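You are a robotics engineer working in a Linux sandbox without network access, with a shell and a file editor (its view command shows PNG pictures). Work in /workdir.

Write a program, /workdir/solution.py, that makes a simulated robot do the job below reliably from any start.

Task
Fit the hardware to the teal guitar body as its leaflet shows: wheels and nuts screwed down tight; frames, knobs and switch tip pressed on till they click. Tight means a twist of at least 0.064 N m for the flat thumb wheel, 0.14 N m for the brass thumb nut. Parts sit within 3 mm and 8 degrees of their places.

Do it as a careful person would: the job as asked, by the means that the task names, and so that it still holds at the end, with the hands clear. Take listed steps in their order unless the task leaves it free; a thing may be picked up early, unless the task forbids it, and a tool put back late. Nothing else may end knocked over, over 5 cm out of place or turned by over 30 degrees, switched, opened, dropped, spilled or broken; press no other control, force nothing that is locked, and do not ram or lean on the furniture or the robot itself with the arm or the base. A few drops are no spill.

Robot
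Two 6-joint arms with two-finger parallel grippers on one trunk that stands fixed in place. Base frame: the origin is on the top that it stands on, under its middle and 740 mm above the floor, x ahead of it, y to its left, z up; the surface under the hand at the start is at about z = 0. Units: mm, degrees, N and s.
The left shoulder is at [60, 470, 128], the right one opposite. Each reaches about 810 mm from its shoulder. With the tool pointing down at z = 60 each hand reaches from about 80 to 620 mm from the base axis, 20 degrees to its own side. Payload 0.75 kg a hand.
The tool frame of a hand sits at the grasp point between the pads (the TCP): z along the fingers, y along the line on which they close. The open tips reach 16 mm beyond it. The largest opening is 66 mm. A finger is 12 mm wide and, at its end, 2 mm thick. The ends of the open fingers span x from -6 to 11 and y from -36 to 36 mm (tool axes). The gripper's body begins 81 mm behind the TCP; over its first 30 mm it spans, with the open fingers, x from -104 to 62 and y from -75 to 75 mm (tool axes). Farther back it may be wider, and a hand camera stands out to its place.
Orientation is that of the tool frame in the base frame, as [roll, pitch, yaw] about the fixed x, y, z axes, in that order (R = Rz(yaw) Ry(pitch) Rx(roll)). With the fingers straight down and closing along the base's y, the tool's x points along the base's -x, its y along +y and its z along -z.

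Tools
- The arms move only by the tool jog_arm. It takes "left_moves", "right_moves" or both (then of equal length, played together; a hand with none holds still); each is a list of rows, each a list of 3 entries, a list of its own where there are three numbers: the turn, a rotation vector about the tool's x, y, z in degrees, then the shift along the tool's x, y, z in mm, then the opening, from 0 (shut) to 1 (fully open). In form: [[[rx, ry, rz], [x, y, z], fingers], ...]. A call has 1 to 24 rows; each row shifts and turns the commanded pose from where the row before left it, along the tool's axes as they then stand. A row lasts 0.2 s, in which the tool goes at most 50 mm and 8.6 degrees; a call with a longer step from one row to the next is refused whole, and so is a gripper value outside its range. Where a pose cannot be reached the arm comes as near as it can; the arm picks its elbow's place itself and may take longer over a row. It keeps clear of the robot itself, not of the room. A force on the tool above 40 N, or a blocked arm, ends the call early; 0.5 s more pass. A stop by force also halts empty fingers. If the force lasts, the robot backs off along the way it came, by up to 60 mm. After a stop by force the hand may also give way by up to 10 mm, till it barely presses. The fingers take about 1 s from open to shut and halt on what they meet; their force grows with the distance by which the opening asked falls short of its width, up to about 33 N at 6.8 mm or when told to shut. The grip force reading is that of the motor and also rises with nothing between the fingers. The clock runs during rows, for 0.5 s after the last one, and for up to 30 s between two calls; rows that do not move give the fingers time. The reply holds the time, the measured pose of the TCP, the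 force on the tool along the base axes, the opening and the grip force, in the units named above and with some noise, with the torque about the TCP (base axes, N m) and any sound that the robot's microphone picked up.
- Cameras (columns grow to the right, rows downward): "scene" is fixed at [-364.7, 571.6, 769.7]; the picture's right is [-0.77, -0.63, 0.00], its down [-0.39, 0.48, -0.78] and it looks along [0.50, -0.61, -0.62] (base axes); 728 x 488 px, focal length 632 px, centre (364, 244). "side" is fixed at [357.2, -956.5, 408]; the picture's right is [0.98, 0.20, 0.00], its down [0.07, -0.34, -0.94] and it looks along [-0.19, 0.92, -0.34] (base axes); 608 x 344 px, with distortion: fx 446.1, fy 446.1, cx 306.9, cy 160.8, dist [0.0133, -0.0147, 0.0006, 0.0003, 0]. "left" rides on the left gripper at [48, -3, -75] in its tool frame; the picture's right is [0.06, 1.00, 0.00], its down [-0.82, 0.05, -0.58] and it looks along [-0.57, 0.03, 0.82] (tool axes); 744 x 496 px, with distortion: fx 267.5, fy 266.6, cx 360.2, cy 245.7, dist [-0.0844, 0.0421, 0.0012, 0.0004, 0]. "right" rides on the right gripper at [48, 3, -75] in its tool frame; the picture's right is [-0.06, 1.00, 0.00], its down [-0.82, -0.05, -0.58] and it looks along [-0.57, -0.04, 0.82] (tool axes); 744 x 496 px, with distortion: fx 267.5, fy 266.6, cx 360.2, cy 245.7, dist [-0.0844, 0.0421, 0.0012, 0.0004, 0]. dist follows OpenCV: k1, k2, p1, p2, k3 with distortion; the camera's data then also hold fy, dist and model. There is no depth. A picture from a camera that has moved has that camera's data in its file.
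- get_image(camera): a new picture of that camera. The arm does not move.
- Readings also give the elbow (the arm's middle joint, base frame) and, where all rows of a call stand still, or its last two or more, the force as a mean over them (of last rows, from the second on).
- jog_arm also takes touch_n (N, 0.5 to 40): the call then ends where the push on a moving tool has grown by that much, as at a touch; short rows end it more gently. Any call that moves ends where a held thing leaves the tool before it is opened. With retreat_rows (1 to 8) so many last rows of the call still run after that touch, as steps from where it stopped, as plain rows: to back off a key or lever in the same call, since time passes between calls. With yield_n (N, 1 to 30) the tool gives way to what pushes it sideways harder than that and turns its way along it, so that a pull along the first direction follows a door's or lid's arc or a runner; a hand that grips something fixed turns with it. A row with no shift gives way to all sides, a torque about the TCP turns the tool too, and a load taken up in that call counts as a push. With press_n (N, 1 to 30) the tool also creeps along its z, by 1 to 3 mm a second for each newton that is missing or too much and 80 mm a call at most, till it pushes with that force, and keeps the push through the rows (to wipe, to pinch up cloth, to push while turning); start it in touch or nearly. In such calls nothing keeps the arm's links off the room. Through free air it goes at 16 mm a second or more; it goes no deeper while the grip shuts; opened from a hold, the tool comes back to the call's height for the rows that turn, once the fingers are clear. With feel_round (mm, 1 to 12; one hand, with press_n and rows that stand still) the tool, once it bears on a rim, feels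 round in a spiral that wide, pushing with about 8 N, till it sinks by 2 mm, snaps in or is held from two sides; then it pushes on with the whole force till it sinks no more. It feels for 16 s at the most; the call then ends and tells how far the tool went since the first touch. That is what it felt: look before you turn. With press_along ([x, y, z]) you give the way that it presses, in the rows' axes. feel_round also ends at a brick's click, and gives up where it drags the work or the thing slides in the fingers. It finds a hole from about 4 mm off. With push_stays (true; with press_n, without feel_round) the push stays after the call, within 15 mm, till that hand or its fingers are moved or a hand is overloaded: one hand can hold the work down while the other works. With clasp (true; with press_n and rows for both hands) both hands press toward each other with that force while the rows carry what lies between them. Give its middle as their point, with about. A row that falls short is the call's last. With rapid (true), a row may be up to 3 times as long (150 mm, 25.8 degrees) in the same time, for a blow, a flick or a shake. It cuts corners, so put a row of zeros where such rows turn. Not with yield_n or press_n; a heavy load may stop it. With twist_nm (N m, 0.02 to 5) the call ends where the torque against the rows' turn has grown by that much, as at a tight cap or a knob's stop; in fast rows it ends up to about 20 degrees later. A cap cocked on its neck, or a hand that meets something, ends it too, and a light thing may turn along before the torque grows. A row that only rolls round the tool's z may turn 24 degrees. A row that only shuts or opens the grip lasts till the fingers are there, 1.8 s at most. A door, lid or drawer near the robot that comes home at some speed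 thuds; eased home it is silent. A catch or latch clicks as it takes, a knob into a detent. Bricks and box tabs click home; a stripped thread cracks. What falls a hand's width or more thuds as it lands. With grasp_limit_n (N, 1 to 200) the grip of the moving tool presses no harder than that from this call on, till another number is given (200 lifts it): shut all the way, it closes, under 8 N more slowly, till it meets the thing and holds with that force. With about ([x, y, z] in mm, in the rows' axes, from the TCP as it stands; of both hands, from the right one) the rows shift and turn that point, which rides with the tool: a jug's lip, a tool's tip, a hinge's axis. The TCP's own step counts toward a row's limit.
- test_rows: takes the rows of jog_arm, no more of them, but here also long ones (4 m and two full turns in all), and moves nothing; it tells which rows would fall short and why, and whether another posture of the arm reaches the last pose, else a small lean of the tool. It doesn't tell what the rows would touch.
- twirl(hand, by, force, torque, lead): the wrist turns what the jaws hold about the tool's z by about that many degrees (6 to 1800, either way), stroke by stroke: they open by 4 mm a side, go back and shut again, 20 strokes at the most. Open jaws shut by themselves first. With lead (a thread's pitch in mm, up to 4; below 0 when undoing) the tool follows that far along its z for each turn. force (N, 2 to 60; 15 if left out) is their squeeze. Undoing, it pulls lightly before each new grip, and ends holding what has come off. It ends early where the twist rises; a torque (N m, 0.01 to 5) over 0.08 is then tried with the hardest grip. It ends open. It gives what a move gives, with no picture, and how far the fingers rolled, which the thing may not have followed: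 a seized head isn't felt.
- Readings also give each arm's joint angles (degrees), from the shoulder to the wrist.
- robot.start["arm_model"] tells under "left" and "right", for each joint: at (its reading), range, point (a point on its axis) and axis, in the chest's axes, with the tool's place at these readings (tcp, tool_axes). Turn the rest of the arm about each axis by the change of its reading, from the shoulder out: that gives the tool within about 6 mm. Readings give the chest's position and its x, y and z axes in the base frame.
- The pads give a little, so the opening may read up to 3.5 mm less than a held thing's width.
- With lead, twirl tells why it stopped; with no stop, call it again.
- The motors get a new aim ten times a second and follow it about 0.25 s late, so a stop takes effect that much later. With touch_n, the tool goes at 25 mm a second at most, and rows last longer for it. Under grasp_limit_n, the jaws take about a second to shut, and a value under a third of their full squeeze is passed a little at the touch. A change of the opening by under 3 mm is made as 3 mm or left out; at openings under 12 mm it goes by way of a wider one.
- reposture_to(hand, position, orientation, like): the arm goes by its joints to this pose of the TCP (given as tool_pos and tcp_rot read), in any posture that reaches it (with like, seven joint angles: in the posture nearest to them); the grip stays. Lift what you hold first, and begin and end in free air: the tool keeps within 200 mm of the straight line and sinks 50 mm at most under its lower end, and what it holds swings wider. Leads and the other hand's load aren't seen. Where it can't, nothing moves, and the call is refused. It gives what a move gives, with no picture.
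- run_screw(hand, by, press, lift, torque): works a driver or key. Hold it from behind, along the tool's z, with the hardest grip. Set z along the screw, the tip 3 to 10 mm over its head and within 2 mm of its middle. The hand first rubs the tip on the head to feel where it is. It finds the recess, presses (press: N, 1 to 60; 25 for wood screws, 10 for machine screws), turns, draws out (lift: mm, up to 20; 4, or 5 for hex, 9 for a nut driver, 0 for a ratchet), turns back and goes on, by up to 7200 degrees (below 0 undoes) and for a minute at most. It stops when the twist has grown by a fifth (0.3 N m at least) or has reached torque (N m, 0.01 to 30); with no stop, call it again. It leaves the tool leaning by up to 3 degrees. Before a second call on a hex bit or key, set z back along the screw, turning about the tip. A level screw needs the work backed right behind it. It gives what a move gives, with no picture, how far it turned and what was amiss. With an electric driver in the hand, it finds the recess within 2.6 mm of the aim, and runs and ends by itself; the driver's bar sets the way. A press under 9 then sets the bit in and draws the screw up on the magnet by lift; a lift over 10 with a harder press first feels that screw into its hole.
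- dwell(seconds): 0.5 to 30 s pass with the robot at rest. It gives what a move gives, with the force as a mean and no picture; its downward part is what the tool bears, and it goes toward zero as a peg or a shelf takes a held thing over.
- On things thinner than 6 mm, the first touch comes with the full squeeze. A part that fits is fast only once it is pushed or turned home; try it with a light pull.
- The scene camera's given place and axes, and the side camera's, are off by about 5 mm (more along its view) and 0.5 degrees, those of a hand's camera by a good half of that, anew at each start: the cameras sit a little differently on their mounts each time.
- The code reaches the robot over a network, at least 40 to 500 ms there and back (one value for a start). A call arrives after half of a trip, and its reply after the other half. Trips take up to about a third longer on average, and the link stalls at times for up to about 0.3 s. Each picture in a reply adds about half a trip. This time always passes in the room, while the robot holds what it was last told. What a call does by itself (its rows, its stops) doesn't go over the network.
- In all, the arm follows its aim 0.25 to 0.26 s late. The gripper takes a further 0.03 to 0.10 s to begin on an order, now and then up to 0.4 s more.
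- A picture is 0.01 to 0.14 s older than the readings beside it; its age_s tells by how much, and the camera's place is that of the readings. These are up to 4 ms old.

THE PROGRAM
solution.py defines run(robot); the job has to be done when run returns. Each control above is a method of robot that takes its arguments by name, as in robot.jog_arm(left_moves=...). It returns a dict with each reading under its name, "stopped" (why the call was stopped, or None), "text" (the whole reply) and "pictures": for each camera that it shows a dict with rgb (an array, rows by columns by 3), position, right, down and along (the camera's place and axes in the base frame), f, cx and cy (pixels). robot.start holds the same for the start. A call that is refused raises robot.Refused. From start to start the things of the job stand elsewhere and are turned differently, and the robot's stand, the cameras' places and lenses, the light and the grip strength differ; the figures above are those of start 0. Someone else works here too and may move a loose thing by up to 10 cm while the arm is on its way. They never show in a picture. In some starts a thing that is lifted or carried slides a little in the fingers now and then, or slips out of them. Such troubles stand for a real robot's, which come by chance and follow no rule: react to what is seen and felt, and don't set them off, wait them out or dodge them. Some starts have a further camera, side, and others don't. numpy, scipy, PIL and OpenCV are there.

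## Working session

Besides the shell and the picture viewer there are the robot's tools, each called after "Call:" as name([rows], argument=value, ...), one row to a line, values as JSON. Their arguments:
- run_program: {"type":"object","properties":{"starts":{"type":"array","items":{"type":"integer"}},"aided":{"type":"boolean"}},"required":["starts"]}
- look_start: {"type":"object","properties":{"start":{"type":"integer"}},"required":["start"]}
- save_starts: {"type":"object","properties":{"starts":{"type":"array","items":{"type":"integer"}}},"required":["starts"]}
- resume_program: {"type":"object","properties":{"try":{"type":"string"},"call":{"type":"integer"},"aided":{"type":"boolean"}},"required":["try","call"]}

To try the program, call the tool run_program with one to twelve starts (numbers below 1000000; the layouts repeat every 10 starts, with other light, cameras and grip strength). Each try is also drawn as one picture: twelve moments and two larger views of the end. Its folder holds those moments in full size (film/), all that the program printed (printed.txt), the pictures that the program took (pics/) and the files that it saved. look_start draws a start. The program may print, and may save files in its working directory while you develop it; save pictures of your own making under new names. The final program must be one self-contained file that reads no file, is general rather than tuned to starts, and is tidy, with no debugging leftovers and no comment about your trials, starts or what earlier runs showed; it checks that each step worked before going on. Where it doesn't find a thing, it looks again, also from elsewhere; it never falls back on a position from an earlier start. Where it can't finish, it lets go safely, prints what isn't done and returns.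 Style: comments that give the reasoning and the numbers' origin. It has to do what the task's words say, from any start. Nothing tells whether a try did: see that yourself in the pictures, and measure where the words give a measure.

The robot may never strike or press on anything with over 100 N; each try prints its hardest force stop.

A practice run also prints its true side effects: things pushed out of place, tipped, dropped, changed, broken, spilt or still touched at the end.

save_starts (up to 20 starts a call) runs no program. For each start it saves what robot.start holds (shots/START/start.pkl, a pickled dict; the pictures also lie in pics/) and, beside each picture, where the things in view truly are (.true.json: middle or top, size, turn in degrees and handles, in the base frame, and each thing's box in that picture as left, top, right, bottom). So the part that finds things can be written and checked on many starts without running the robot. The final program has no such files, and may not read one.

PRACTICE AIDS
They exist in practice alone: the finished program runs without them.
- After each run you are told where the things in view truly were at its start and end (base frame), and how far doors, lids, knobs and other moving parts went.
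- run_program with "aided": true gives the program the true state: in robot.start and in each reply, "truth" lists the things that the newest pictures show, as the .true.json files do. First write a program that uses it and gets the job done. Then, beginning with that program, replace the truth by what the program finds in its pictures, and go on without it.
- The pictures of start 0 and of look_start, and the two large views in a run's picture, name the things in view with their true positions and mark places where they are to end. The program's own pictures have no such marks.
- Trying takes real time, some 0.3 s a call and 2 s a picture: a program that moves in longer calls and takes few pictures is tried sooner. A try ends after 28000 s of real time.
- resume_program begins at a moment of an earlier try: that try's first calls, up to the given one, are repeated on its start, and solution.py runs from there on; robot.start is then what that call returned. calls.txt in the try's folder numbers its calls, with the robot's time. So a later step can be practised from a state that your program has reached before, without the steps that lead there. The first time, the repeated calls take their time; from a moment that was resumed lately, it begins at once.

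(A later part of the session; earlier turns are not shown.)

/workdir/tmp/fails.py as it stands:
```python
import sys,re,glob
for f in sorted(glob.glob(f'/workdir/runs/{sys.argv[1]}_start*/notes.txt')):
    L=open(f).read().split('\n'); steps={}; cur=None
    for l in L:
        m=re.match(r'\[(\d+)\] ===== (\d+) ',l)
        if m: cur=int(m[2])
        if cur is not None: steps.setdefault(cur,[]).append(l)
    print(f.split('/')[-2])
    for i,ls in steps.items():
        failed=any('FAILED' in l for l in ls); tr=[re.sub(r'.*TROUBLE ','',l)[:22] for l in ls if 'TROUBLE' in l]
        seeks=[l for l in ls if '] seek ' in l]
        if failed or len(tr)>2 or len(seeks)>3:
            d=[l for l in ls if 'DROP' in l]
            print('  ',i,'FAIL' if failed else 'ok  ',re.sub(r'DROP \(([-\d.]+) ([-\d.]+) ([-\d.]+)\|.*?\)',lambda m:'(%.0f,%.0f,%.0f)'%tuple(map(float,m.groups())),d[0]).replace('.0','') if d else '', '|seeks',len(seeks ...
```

```bash
cd /workdir
python3 tmp/fails.py 044 | cut -c1-250; awk '/===== 3/,/===== 4/' runs/044_start226/notes.txt | grep -v "leaning\|cand\|rack\|lower \|test_rows" | cut -c1-200 | head -60
```

```text
044_start221
   5 FAIL [422] (389,-210,123) T[365, -299] yaw -82 tilt 0 z [6, 12] |seeks 1 | it lies where no hand 
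   7 FAIL [713] (256,-110,127) T[111, -161] yaw 5 tilt 90 z [0, 14] |seeks 3 | dropped
   16 ok   [1618] (538,-341,118) T[305, -262] yaw -88 tilt 180 z [0, 16] |seeks 3 | it did not go onto its;it did not go onto its;it did not go onto its;the grip does not suit
044_start222
   5 FAIL [429] (390,-205,119) T[374, -275] yaw 14 tilt 90 z [-4, 21] |seeks 4 | it is nowhere to be se
   10 FAIL [1075] (474,183,114) T[499, 210] yaw 0 tilt 12 z [0, 11] |seeks 1 | it could not be got in;it did not go onto its;it did not go onto its;it did not go onto its;the grip does not suit
   12 ok   [1295] (252,-296,112)  |seeks 4 | 
   14 FAIL  |seeks 10 | it is nowhere to be se
   15 FAIL [2102] (522,-452,109) T[528, -429] yaw 32 tilt 180 z [0, 16] |seeks 2 | dropped;it did not go onto its;it did not go onto its;it did not go onto its;the grip does not suit
   16 FAIL [2210] (145,-179,116) T[135, -186] yaw -157 tilt 0 z [0, 16] |seeks 1 | the hand met something;it did not go onto its;it did not go onto its;it did not go onto its;the grip does not suit
044_start223
   5 ok   [430] (497,-374,138) T[484, -351] yaw -131 tilt 180 z [0, 6] |seeks 2 | it has not caught its ;it has not caught its ;it has not caught its ;the grip does not suit
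   12 ok   [1348] (272,-387,104)  |seeks 3 | dropped;it did not go onto its
   13 FAIL [1488] (241,-295,103) T[291, -302] yaw -88 tilt 0 z [0, 16] |seeks 1 | it has turned in the f;it did not go onto its;it did not go onto its;it did not go onto its;the grip does not suit
044_start224
   5 FAIL  |seeks 0 | it could not be got in;it could not be got in;it could not be got in;it could not be got in;it could not be got in
   7 FAIL [696] (297,-288,110) T[292, -289] yaw -63 tilt 0 z [0, 14] |seeks 1 | it did not go onto its;it did not go onto its;it did not go onto its;the grip does not suit;it did not go onto its
   12 ok   [1291] (379,-489,119)  |seeks 5 | 
044_start226
   3 FAIL  |seeks 1 | it lies where no hand 
   4 FAIL [389] (412,-310,114) T[415, -340] yaw -90 tilt 0 z [12, 18] |seeks 5 | it has turned in the f;it is nowhere to be se
   5 FAIL  |seeks 15 | it is nowhere to be se
   7 FAIL [1462] (137,-186,110) T[133, -183] yaw 122 tilt 0 z [0, 14] |seeks 3 | stopped in row 4 (righ;it did not go onto its;it did not go onto its;it did not go onto its;the grip does not suit
   8 ok   [1597] (516,-344,115) T[528, -287] yaw -75 tilt 180 z [0, 12] |seeks 8 | 
   9 FAIL  |seeks 9 | it is nowhere to be se
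   12 FAIL [2751] (281,-270,130)  |seeks 4 | stopped in row 2 (righ;the grip does not suit;stopped in row 3 (righ;the grip does not suit;stopped in row 3 (righ
   15 ok   [3116] (168,-197,121) T[154, -223] yaw -91 tilt 0 z [0, 16] |seeks 2 | stopped in row 6 (righ;the guitar is not wher
044_start227
   7 FAIL [624] (260,-282,110) T[241, -377] yaw 75 tilt 90 z [0, 14] |seeks 9 | it has turned in the f;it has turned in the f;it did not go onto its;it did not go onto its;it did not go onto its
   9 ok   [1221] (247,-289,110) T[219, -270] yaw -88 tilt 90 z [-4, 21] |seeks 1 | it did not go onto its;it did not go onto its;it did not go onto its;the grip does not suit
   12 ok   [1815] (252,-258,133)  |seeks 6 | 
   16 ok   [2287] (291,-416,117) T[258, -492] yaw 12 tilt 180 z [0, 16] |seeks 1 | it did not go onto its;it did not go onto its;it did not go onto its;the grip does not suit
044_start228
044_start229
   5 ok   [430] (358,-312,118) T[347, -342] yaw -134 tilt 180 z [6, 12] |seeks 1 | it has not caught its ;it has not caught its ;it has not caught its ;the grip does not suit
   11 FAIL [1201] (473,206,107) T[542, 268] yaw -111 tilt 14 z [0, 13] |seeks 1 | it lies where no hand 
   14 FAIL [1460] (448,-462,118) T[303, -266] yaw -24 tilt 0 z [0, 16] |seeks 4 | it is nowhere to be se
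[274] ===== 3 pickup frame  
[275] plan pickup frame right 11.2 (113.4 104.8 -0.5|0.0 -0.3 49.7) tool (116.8 101.8 20.5|-0.4 -35.0 140.0) regrip (510.0 -360.0 0.0|0.0 0.0 90.0)
[280] spot (-0.08 -0.62 0.51|0.08 -0.11 -0.37) z -0.2 1.09 312 T[113.0, 111.0] yaw -130.0 tilt 0 z [0.0, 9.0]
[283] spot (-0.29 0.67 -0.26|-0.32 -0.20 0.02) z -0.6 1.1 289 T[113.0, 111.0] yaw -130.0 tilt 0 z [0.0, 9.0]
[288] at grip [ 0.86 -0.21  0.71]
[289] shut 45.7 [0.44 0.08 0.59]
[291] in hand (-0.21 -0.01 -0.19|-0.39 0.02 0.23) 0.78 245 w 45.7
[293]   <  row 17: the held thing left the tool [cmd=meas]
[293] TROUBLE stopped in row 17 (right hand): the held thing left the tool
[297] ===== 3 pickup frame  
[312] seek pickup frame ['(391.4 -392.6 9.1|10.3 0.9 32.0)'] T[394.0, -384.0] yaw 32.0 tilt 172 z [6.0, 28.0] T[340.0, 28.0] yaw 92.0 tilt 0 z [42.0, 51.0]
[372] TROUBLE it lies where no hand can take it
[372] FAILED it lies where no hand can take it
[373] ===== 4 thumb wheel  
```

```bash
cd /workdir && ls && cat mk.sh && diff -r src old/src_043 && echo same
```

```text
__pycache__
dev
mk.sh
old
pics
runs
shots
solution.py
src
start0
tmp
#!/bin/bash
# usage: mk.sh [dev script]  -> builds solution.py (without a script: the final file, with the #D lines stripped)
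cd /workdir
if [ -z "$1" ]; then cat src/[0-9]*.py | grep -v '#D$' > solution.py; else cat src/[0-9]*.py dev/harness.py "$@" > solution.py; fi
python3 -m py_compile solution.py && wc -l solution.py
same
```

```bash
cd /workdir && ls runs/044 && wc -l src/*
```

```text
ls: cannot access 'runs/044': No such file or directory
```

```bash
cd /workdir && ls runs | tail -20 && wc -l src/* && cat src/8_job.py
```

```text
042_start205
042_start206
042_start208
042_start209
043_start204
043_start207
043_start210
043_start213
043_start215
043_start217
043_start218
043_start219
044_start221
044_start222
044_start223
044_start224
044_start226
044_start227
044_start228
044_start229
    80 src/1_base.py
   157 src/2_shapes.py
   156 src/3_models.py
   285 src/4_vision.py
   360 src/5_arm.py
   392 src/6_plan.py
   568 src/7_find.py
   633 src/8_job.py
  2631 total


# ---------------------------------------------------------------- the job

# Body points, camera yaws and distances for the survey; each arm looks at its own half.
SURVEY_VIEWS = {
    "right": [((0, -40), 45, 260), ((0, -70), 100, 200), ((-70, -60), 0, 190), ((30, -60), 60, 165),
              ((-80, -90), 130, 165)],
    "left": [((0, 110), -45, 260), ((0, 90), -100, 200), ((-60, 110), 0, 190), ((50, 120), -60, 165),
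             ((-60, 100), -130, 165)]}
ASTRAY = 5.0          # a hand that is this far to the side of its aim has slid off the post
STROKE = 160 * DEG    # the last joint turns this far each way, 20 degrees short of its stops
# The twist reading holds 0.09 to 0.14 N m of friction; beyond that, these leave more than is asked.
TIGHT = {THUMB_WHEEL: 0.25, THUMB_NUT: 0.31}

# These look the same upside down.  One that has had a fall and then will not go on is taken to be so.
TWO_FACED = (THUMB_WHEEL, THUMB_NUT, BLACK_KNOB, GOLD_KNOB)


def level(T):
    return standing(*T[:2, 3], BODY_HEIGHT, heading(T))


def over_seat(step, height):
    """The pose, in the body's axes, of a step's part with its underside at this height."""
    return standing(*step.at, height, step.yaw)


class Job:
    def __init__(self, robot):
        self.robot, self.bench = robot, None
        self.sounds = []
        self.arms = [Arm(robot, side, self.sounds) for side in ("right", "left")]
        self.arm = self.arms[0]   # the one at work
        self.body = None          # the body's pose in its last picture
        # The kind of part that it holds, that part's pose in the tool's axes and its width between the jaws.
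        self.held = self.grip = self.span = None
        self.taken_at = None      # where that part was when the jaws shut on it
        self.offers = 0           # how often the part has been brought to its place in this grip
        self.placed = False       # whether the present step's part is on its post or in its cavity
        self.thread = None        # the angle that a part which has caught its thread has yet to turn
        self.lost = None          # the point at which a part went missing, till it is looked for

    # -------- getting about and looking

    def go(self, arm, T):
        """Travel with one arm, after the other has made way."""
        terrain = self.bench.terrain()
        if arm is not self.arm:
            travel(self.arm, terrain, parking(self.arm))
        self.arm = arm
        load = apply(self.grip, corner_points(self.held.shape)) if self.held else np.zeros((0, 3))
        travel(arm, terrain, T, load)

    def view(self, arm, point, distance, yaw=0.0, pitch=0.0):
        """A list with a picture of the point, which is empty if the arm cannot get to see it."""
        if not self.held:
            arm.opening = FULL_OPENING
        try:
            if arm is not self.arm:
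                self.go(self.arm, parking(self.arm))
            self.go(arm, viewpoint(arm, self.bench.terrain(), np.array(point, float), distance, yaw, pitch))
        except NoWay:
            return []
        return [arm.look()]

    def survey(self):
        """Find the cameras' mounts, the body, the joints' offsets and the leaflet."""
        for arm in self.arms:
            self.arm, arm.offsets = arm, np.zeros(6)
            first = find_mount(arm.snap(), arm.told_mount, arm.width)
            arm.follow([parking(arm)])
            second = find_mount(arm.snap(), arm.told_mount, arm.width)
            arm.mount, support = max(first, second, key=lambda found: found[1])
            note(arm.side, 'mount', round(first[1], 2), round(second[1], 2), fv(inv(first[0]) @ second[0]))   #D
            if support < 0.4:
                raise Trouble(f"the {arm.side} hand's camera does not show its fingers")
        scene = Picture(self.robot.get_image(camera="scene")["pictures"]["scene"])
        survey = Survey(self.arms, search_body(scene))
        self.bench = Bench(self.arms, survey.body)
        card_views = []
        for arm in self.arms:
            sights = 0
            for at, yaw, distance in SURVEY_VIEWS[arm.side] * 2:
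                for picture in self.view(arm, apply(survey.body, (*at, 0)), distance, yaw * DEG):
                    found = spot_body_roughly(picture, survey.body if sights else search_body(picture))
                    if found.support > 0.7:
                        survey.add(arm, picture, found)
                        self.bench.body, sights = level(survey.body), sights + 1
                    else: note('survey', arm.side, fv(inv(survey.body) @ found.pose), round(found.support, 2))   #D
                if sights == len(SURVEY_VIEWS[arm.side]):
                    break
            if sights < 2:
                raise Trouble(f"the {arm.side} hand's camera does not find the guitar")
            side, behind = np.sign(arm.shoulder[1]), survey.body[0, 3] + 240
            card_views += self.view(arm, (behind, 90 * side, 90), 330, -20 * DEG * side, -35 * DEG)
        for picture in card_views:
            picture.arm.locate(picture)
        self.bench.find_card(card_views)
        note('body', fmt(self.bench.body), 'card', fmt(self.bench.card), [arm.offsets / DEG for arm in self.arms])   #D

    def find_body(self):
        """Look for the body anew, from high over where it was."""
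        for yaw in np.array([45, 100, 0]) * DEG * -np.sign(self.arm.shoulder[1]):
            for picture in self.view(self.arm, self.bench.body[:3, 3], 280, yaw):
                start = search_body(picture)
                found = spot_body_roughly(picture, start, self.bench.fitted(start))
                note('find body', fmt(found.pose), round(found.support, 2))   #D
                if found.support > 0.6:
                    self.bench.body = level(found.pose)
                    return

    def scan(self, yaw=0.0, distance=240):
        """Pictures of the bench on both sides of the guitar, and between it and the trunk."""
        pictures = []
        for arm in sorted(self.arms, key=lambda arm: arm is not self.arm):
            side = np.sign(arm.shoulder[1])
            row = [(x, 305 * side - 25) for x in range(610, 0, -65)]
            for at in row + [(70, 170 * side), (140, 130 * side), (110, 50 * side)]:
                pictures += self.view(arm, (*at, 0), distance, -yaw * side, 15 * DEG)
        return pictures

    def look_around(self, point, radius=50):
        """Pictures from all round a point, with the nearer arm."""
        arm = min(self.arms, key=lambda arm: norm(arm.shoulder - point))
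        ring = np.array([(1, 0), (0, 1), (-1, 0), (0, -1), (0, 0)]) * radius + point[:2]
        z = BODY_HEIGHT / 2 * self.bench.over_mat(point, 0)
        return [picture for i, at in enumerate(ring)
                for picture in self.view(arm, (*at, z), 215, (i % 3 - 1) * 30 * DEG, 10 * DEG)]

    def seek(self, kind):
        """Find the missing parts of a kind: first where one was lost, then all over."""
        bench, pictures = self.bench, []
        if self.lost is not None:
            bench.fallen.setdefault(kind, []).append(self.lost)
            self.lost = None
        for point, radius in product(bench.fallen.get(kind, [])[-1:], (50, 120)):
            if bench.missing(kind):
                pictures += self.look_around(point, radius)
                keep_search(bench, kind, pictures, False)   #D
                bench.find_fallen(kind, pictures, point)
                note('seek', kind.name, [fmt(part.pose) for part in bench.spare(kind)], truth_of(kind))   #D
        if bench.missing(kind):
            pictures = self.look_around(bench.body[:3, 3], 90) + self.scan()
            keep_search(bench, kind, pictures, False)   #D
            bench.find_parts(pictures)
            note('seek', kind.name, [fmt(part.pose) for part in bench.spare(kind)], truth_of(kind))   #D
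        if bench.missing(kind):
            pictures = self.scan(50 * DEG, 200)
            keep_search(bench, kind, pictures, True)   #D
            bench.find_parts(pictures, last_resort=True)
            note('seek', kind.name, [fmt(part.pose) for part in bench.spare(kind)], truth_of(kind))   #D
        if not bench.spare(kind):
            raise Stuck("it is nowhere to be seen")

    # -------- taking up and putting down

    def forget(self, part):
        """Have a part looked for anew, where it last was."""
        self.bench.loose.remove(part)
        self.lost = middle(part.kind, part.pose)

    def plan(self, step):
        """The spare part that is easiest to bring to a step's place, and its next transfer."""
        # One that has fallen on the guitar comes first, as it may be in the way of its twin.
        parts = self.bench.spare(step.kind)
        parts = [part for part in parts if on_guitar(part.kind, part.pose)] or parts
        options = [(plan(self.arms, self.bench, part, step), part) for part in parts]
        way, part = min(options, key=lambda option: option[0].cost)
        if not np.isfinite(way.cost):
            way = plan_shove(self.arms, self.bench, part, step)
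        if way is None:
            self.bench.doubted.append(part)
            self.forget(part)
            raise Stuck("it lies where no hand can take it")
        note('plan', part.kind.name, way.arm.side, round(way.cost, 1), fmt(part.pose), 'tool', fmt(way.pick @ DOWN), way.purpose, way.purpose != 'fit' and fmt(way.goal) or '')   #D
        return part, way

    def fetch(self, step):
        """Get a part into a hand that can fit it, with new grips on the way if need be."""
        for _ in range(10):
            if self.lost is not None or not self.bench.spare(step.kind):
                self.seek(step.kind)
            part, way = self.plan(step)
            if not self.grasp(part, way):
                continue
            if way.purpose == "shove":
                self.shove(way)
                continue
            self.arm.move(shift(z=30) @ self.arm.tool, 8)
            self.check_grip()
            if way.purpose == "fit":
                return
            self.put_down(way.goal)
        raise Trouble("it could not be got into a hand")

    def grasp(self, part, way):
        """Shut the fingers on a part; False if a close look calls for a new plan."""
        arm, kind, bench = way.arm, part.kind, self.bench
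        part.pose, hold = way.start, inv(way.start) @ way.pick
        arm.opening = way.opening
        self.go(arm, shift(z=PICK_RISE) @ way.pick)
        floors = bench.floors(part)
        # The scan's pictures place a part to 10 mm, this hand's first one to 1 mm.
        for reach in (14, 3):
            picture = arm.look()
            found = spot(picture, kind, part.pose, reach, floors)
            note('spot', fv(inv(part.pose) @ found.pose), 'z %.1f' % underside(kind, found.pose), round(found.support / kind.clarity, 2), found.count, truth_of(kind, found.pose))   #D
            crop(picture, [(kind.shape, found.pose)], middle(kind, found.pose), 'spot', P=found.pose)   #D
            # A long part that has been moved lengthwise still half matches, and so does one in deep
            # shadow; the latter is found at the same spot again.  A circle matches a third at most.
            circle = kind.spins == ROUND and flat(found.pose)
            if found.support < (0.52 if circle or bench.doubts(kind, part.pose) else 0.75) * kind.clarity:
                bench.doubted.append(part)
                bench.missed.append(way.pick)
                self.forget(part)
                return False
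            turned, part.pose = norm(to_vector(inv(part.pose) @ found.pose)[3:]), found.pose
            tool = part.pose @ hold
            if turned > 12 * DEG or not (self.has_room(arm, tool) and arm.allows(tool)):
                # The arm's errors can put it 3 mm into the bench, where no plan would take it.
                part.pose = raised(part.pose, max(min(floors) - underside(kind, part.pose), 0))
                return False
            if reach > 3:
                arm.move(shift(z=22) @ tool)
        # From here on the fingers may move it, so after any trouble it has to be looked for.
        self.forget(part)
        bench.missed.append(tool)
        arm.ease(tool)
        note('at grip', arm.miss(part.pose @ hold))   #D
        self.shut(kind, part.pose, way.span, way.opening if way.purpose == "shove" else way.span + 3)
        note('shut', arm.width, arm.miss(part.pose @ hold))   #D
        bench.missed.pop()
        self.lost, self.offers = None, 0
        return True

    def shut(self, kind, T, span, widest):
        self.arm.set_fingers(0)
        self.held, self.grip, self.span = kind, squared(kind, inv(self.arm.tool) @ T), span
        self.taken_at = self.arm.tool @ self.grip
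        self.check_grip()
        if self.arm.width > widest:
            self.let_go()
            raise Trouble("the fingers have caught something else")

    def holding(self):
        """The pads give by up to 3.5 mm; jaws that are closer than that hold nothing."""
        return self.arm.width > max(self.span - 5, self.span / 2)

    def check_grip(self):
        if not self.holding():
            raise Trouble("it is not between the fingers")

    def shove(self, way):
        """Draw a pinched part across the bench, just clear of it, or lift it off the guitar."""
        arm, start = self.arm, self.arm.tool
        end = way.goal @ inv(way.start) @ start
        up, over = shift(z=4) @ start, shift(z=4) @ end
        try:
            if on_guitar(self.held, way.start):
                arm.move(shift(z=30) @ start, 8)
                self.go(arm, shift(z=25) @ end)
                arm.lower(end, 12)
            else:
                arm.follow([up] + arm.line(over, 8, up) + [end], touching=True)
            note('shoved', arm.miss(end), arm.force, arm.width)   #D
        finally:   # a pinch is no grip to go on with
            self.lost = apply(arm.tool, PAD)
            self.let_go()

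    def see_held(self, pictures):
        """Add a picture to those of the held part, and fit its pose between the fingers in all."""
        self.check_grip()
        pictures.append(self.arm.look())
        found = spot_in_hand(pictures, self.held, self.grip)
        note('in hand', fv(shift(*-PAD) @ found.pose @ inv(self.grip) @ shift(*PAD)), round(found.support, 2), found.count, 'w', self.arm.width)   #D
        if norm(middle(self.held, found.pose) - middle(self.held, self.grip)) > 2:   # it has slid
            self.grip = found.pose
        return found

    def has_room(self, arm, tool):
        """Whether a planned pose still does after a close look has changed it."""
< truncated lines 312-369 >
...e)], found.pose[:3, 3], 'nobody') if 0 else keep(picture, 'nobody', B=body)   #D
            self.find_body()
            raise Trouble("the guitar is not where it was")
        self.body, self.bench.body = found.pose, level(found.pose)
        if step.kind is not CREAM_FRAME or self.placed:
            return self.body @ seat
        # A frame has to go over its pickup, which has a millimetre of play in its cavity.
        pickup = self.body @ seat @ shift(z=-CAVITY_DEPTH)
        found = fit([picture], PICKUP, pickup, (0.7, 0.7, 0.1, 0.003, 0.003, 0.02), hiding, (3, 2, 1.5))
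        note('  pickup', fv(inv(pickup) @ found.pose), round(found.support, 2))   #D
        return found.pose @ shift(z=CAVITY_DEPTH)

    def align(self, step):
        """Bring the held part over its place; returns its pose when seated.

        Part and place are measured in one picture, so the arm's own errors drop out.
        """
        arm, above = self.arm, step.entry - step.seat
        self.offers += 1
        goal = self.suiting([self.bench.seat(step)], above + HOVERS[0])
        if self.offers > 3 and step.kind in TWO_FACED and step.kind in self.bench.fallen:
            self.grip = self.grip @ shift(z=step.kind.height) @ turn(0, np.pi)
        if goal is None or self.offers > 3:
            self.put_down()
            raise Trouble("the grip does not suit the place")
        self.body, seat = self.bench.body, inv(self.bench.body) @ goal
        self.go(arm, shift(z=above + HOVERS[0]) @ goal @ inv(self.grip))
        pictures = []
        for height in HOVERS:
            found = self.see_held(pictures)
            picture, hiding = pictures[-1], [(step.kind.shape, pictures[-1].tool @ found.pose)]
            goal = self.see_place(picture, step, seat, hiding, 12 if height == HOVERS[0] else 0)
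            if height in (HOVERS[0], HOVERS[-1]): crop(picture, hiding + [(BODY, self.body)] + self.bench.fitted(self.body), middle(step.kind, hiding[0][1]), 'align', P=hiding[0][1], B=self.body, G=self.grip)   #D
            # A part on a thread has to turn about the hand's own axis.
            askew = step.finish == "screw" and lean(DOWN @ found.pose) > 5 * DEG
            tool = goal @ inv(found.pose)
            if found.support < 0.6 * step.kind.clarity or askew or not self.has_room(arm, tool):
                self.put_down()
                raise Trouble("it has turned in the fingers")
            if height > HOVERS[-1]:
                arm.move(shift(z=above + HOVERS[len(pictures)]) @ tool)
        self.grip = found.pose
        return goal

    def insert(self, step, goal):
        """Lower the held part onto its post or into its cavity, till it rests."""
        arm, depth = self.arm, step.entry - step.rest
        entry = shift(z=step.entry - step.seat) @ goal @ inv(self.grip)
        deepest = depth + (3 if step.finish == "press" else 5)
        self.sounds.clear()
        arm.ease(shift(z=3) @ entry, heights=(0,), tolerance=(0.9, 0.9, 2.5))
        note('hover', arm.miss(entry))   #D
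        sunk = arm.lower(entry, deepest)
        # A part's height between the fingers is known to 3 mm, which is all that a nut sinks.
        needed = depth - 3.5
        if step.kind is PICKGUARD:
            needed = depth - 2      # on one pin alone it gets half way
        elif step.finish == "press" or step.kind is SWITCH_RING:
            needed = 0.4 * depth    # well on its way; the fingertips may meet the body before the ring does
        if sunk < min(needed, 3.5) or (sunk < 1.5 and self.offers > 1):
            needed += min(sunk, 0)
            arm.feel()
            note('felt', arm.miss(entry), arm.force)   #D
            if norm(arm.miss(entry)[:2]) < ASTRAY:
                sunk = arm.lower(shift(*arm.miss(entry)[:2]) @ entry, deepest)
        note('lowered', arm.miss(entry), 'of %.1f' % depth, truth_of(step.kind, goal))   #D
        self.check_grip()
        beside = norm(arm.miss(entry)[:2]) > ASTRAY or (sunk > deepest and step.finish != "press")
        if sunk < needed or beside:
            raise Trouble("it did not go onto its place")
        self.placed = True

    def regrip(self, step):
        """Take hold of a part on its post from straight above; on a thread, turned back for a stroke."""
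        arm, kind = self.arm, step.kind
        height = step.rest if self.thread is None else step.seat + max(self.thread, 0) / (2 * np.pi)
        seat = over_seat(step, height)
        hold = shift(z=kind.grip) @ DOWN @ shift(*-PAD)
        # Any wider, the fingers would sweep the frame beside a wheel.
        opening = kind.width + (8 if kind is THUMB_WHEEL else 13)
        if self.held:
            arm.relax()
            arm.set_fingers(opening)
            self.held = None
            arm.roll(-STROKE - arm.q[5], self.grip[0, 3])
        else:
            self.body, hold = self.bench.body, turn(2, ACROSS) @ hold
            tools, roll = spun(kind, self.body @ seat) @ hold, -STROKE * (step.finish == "screw")
            costs = {arm: strain(arm, tools, 25) + np.abs(arm.angles(tools)[:, 5] - roll)
                     for arm in self.arms}
            arm = min(costs, key=lambda arm: costs[arm].min())
            arm.opening = opening
            self.go(arm, shift(z=25) @ tools[costs[arm].argmin()])
        place = self.see_place(arm.look(), step, seat, [(kind.shape, self.body @ seat)], 6)
        spin = heading(inv(place) @ arm.tool @ inv(hold))
        place = place @ turn(2, spin if kind.spins == ROUND else spin - wrap(spin, np.pi))
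        # From the pads' edge, 3 mm off their middle, the fingers walk off the part under load.
        off = apply(inv(place @ hold) @ arm.tool, PAD) - PAD
        note('regrip', off, truth_of(kind, place))   #D
        if np.any(np.abs(off) > (2, 2.5, 2)):
            arm.follow([shift(z=z) @ place @ hold for z in (12, 24, 24, 20) if z > -off[2] - 5])
            arm.ease(place @ hold)
            note('  again', apply(inv(place @ hold) @ arm.tool, PAD) - PAD)   #D
        self.shut(kind, place, kind.width, kind.width + 3)

    def clicked(self):
        """A catch snaps as it takes and pops as it lets go."""
        sounds = re.findall("snap|click|pop", " ".join(self.sounds))
        return bool(sounds) and sounds[-1] != "pop"

    def press(self, step):
        """Push harder and harder till the part clicks; if it does not, once more in a new grip.

        The tip needs little force.  If it does not click it is beside its lever, and would fall.
        """
        for last_try in (step.kind is SWITCH_TIP, True):
            if not self.held:
                self.regrip(step)
            arm, start = self.arm, self.arm.tool
            # From about 28 N on, a part only slides in the fingers.
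            for force in range(12, 29, 4):
                if self.clicked() or arm.force[2] > 28:
                    break
                arm.push(shift(z=arm.miss(start)[2]) @ start, force)
                note('push', force, arm.miss(start), arm.force, arm.width, self.sounds)   #D
                if not self.clicked() and norm(arm.miss(start)[:2]) > ASTRAY:
                    self.placed = False
                    raise Trouble("it has slid off its place")
            if last_try and not self.clicked():
                self.placed = False
                break
            self.let_go()
            if self.clicked():
                return
        raise Trouble("it did not click")

    def stroke(self, step, angle, **options):
        """Turn the part by up to this angle, with a new grip if need be; False if the twist stops it."""
        # Fingers that slip walk off the part; those that hold stay within 4 mm.
        if (not self.held or STROKE - self.arm.q[5] < min(angle, 70 * DEG)
                or norm((self.arm.tool @ self.grip - self.taken_at)[:2, 3]) > 4.5):
            self.regrip(step)
        arm, before = self.arm, self.arm.q[5]
        free = arm.roll(min(angle, STROKE - before), self.grip[0, 3], **options)
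        self.thread -= arm.q[5] - before
        self.check_grip()
        return free

    def catch_thread(self, step):
        """Give the part its first turn before letting go of it, and try it with a light pull."""
        if not self.held:
            self.regrip(step)
        arm, before = self.arm, self.arm.q[5]
        arm.roll(STROKE - before, self.grip[0, 3], twist_nm=0.1)
        if arm.tug():
            self.placed = False
            raise Trouble("it has not caught its thread")
        self.thread = (step.rest - step.seat) * 2 * np.pi - (arm.q[5] - before)

    def screw(self, step):
        """Turn a part down its thread, which has a pitch of 1 mm, and tighten it."""
        if self.thread is None:
            self.catch_thread(step)
        # Fast strokes overshoot, so they end 30 degrees before the seat; the twist stop is a guard.
        for _ in range(12):
            if self.thread < 35 * DEG:
                break
            free = self.stroke(step, self.thread - 30 * DEG, twist_nm=0.1)
            note('stroke left %.0f tw %.2f w %.1f' % (self.thread / DEG, self.arm.twist, self.arm.width), self.arm.force, truth_of(step.kind, self.arm.tool))   #D
            if not free and self.thread < np.pi:
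                break
        twists, doubted = [0, 0], False
        for _ in range(150):
            self.stroke(step, 3 * DEG)
            twists.append(self.arm.twist)
            # A single reading is noisy by 0.05 N m.
            if max(twists[-1] - 0.05, np.mean(twists[-3:])) > TIGHT[step.kind]:
                note('tight %.0f' % (self.thread / DEG), np.array(twists[-12:]), self.arm.width, 'x %.1f' % self.grip[0, 3], truth_of(step.kind, self.arm.tool))   #D
                self.let_go()
                # Long before the seat, the twist may come from a finger that has caught on something.
                if self.thread < 200 * DEG or doubted:
                    return
                twists, doubted = [0, 0], True
        note('not tight', np.array(twists))   #D
        self.placed = not self.arm.tug()
        raise Trouble("it does not get tight")

    def examine(self, step):
        """Whether a step's part lies at its place, as seen from up to four sides.

        If not, it is put among the loose parts where it is seen, or else counted as lost.
        """
        kind, seat, seen = step.kind, over_seat(step, step.seat), []
        for yaw in (None, 70, -70, 0):
            self.body = self.bench.body
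            point = middle(kind, self.body @ seat)
            for picture in [self.arm.look()] if yaw is None else self.view(self.arm, point, 150, yaw * DEG):
                place = self.see_place(picture, step, seat, [(kind.shape, self.body @ seat)], 6)
                found = spot_seated(picture, step, place, self.bench.fitted(self.body))
                off = inv(place) @ found.pose
                note('inspect', fv(off), round(found.support / kind.clarity, 2), found.count, truth_of(kind, place))   #D
                crop(picture, [(kind.shape, found.pose)], middle(kind, found.pose), 'done', P=found.pose, B=self.body)   #D
                if found.support > 0.7 * kind.clarity:
                    # A single picture gives the height to 2.5 mm and the tilt to 3 degrees.
                    rims = corner_points(kind.shape)
                    rises = apply(off, rims)[:, 2] - rims[:, 2] - (step.rest - step.seat)
                    if (norm(off[:2, 3]) < 3 and off[2, 3] > -4 and rises.mean() < 2.5 and rises.max() < 5
                            and lean(off) < 6 * DEG):
                        self.lost = None
                        return True
                    seen.append(found)
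        if seen:
            self.bench.loose.append(Part(kind, max(seen, key=lambda found: found.support).pose))
        self.lost = None if seen else point + (0, 0, kind.height)
        return False

    def mount(self, step):
        """Carry out a step, or go on with it from where trouble cut it short."""
        note('=====', STEPS.index(step), step.kind.name, self.held and 'held' or '', self.placed and 'placed' or '')   #D
        if not self.placed and self.lost is not None:
            # A part that left the hand right over its place may have fallen into it.
            self.placed = norm(self.lost[:2] - self.bench.seat(step)[:2, 3]) < 25 and self.examine(step)
        if not self.placed:
            self.thread = None
            if not self.held:
                self.fetch(step)
            self.insert(step, self.align(step))
        if step.finish == "press":
            self.press(step)
        elif step.finish == "screw":
            self.screw(step)
        else:
            if self.held:
                self.let_go()
            self.placed = self.examine(step)
            if not self.placed:
                raise Trouble("it does not sit in its place")
        self.bench.done.append(step)
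        self.placed, self.thread, self.lost = False, None, None

    def back_off(self):
        """After trouble, get the hand clear: with its part, if it has one that is not yet in place."""
        arm = self.arm
        arm.relax()
        if self.held and not self.holding():
            self.placed, self.lost = False, apply(arm.tool, PAD)
        if self.held and (self.placed or not self.holding()):
            self.let_go()
        elif arm.reaches(shift(z=30) @ arm.tool):
            arm.move(shift(z=30) @ arm.tool, 8)

    def persist(self, action, attempts):
        """Do something, again and again if it meets with trouble."""
        used = 0
        while True:
            try:
                if used:
                    self.back_off()
                return action()
            except Trouble as trouble:
                note('TROUBLE', trouble)   #D
                used += trouble.weight
                if used >= attempts:
                    raise

    def withdraw(self):
        """End with empty hands, clear of the work."""
        if self.held:
            self.back_off()
        if self.held:
            self.put_down()
        if self.bench:
            self.go(self.arm, parking(self.arm))

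    def run(self):
        steps = list(STEPS)
        try:
            self.persist(self.survey, 3)
            self.persist(lambda: self.bench.find_parts(self.scan()), 3)
            note('missing', [kind.name for kind in KINDS if self.bench.missing(kind)])   #D
            while steps:
                self.persist(lambda: self.mount(steps[0]), 18)
                steps.pop(0)
        except Exception as trouble:   # whatever it is, the hand has to let go and get clear
            print(f"Stopped at the {steps[0].kind.name}: {trouble}.")
            print("Not fitted:", ", ".join(step.kind.name for step in steps))
        try:
            self.persist(self.withdraw, 3)
        except Exception as trouble:
            print(f"The hand is not clear: {trouble}.")


def run(robot):
    Job(robot).run()
```

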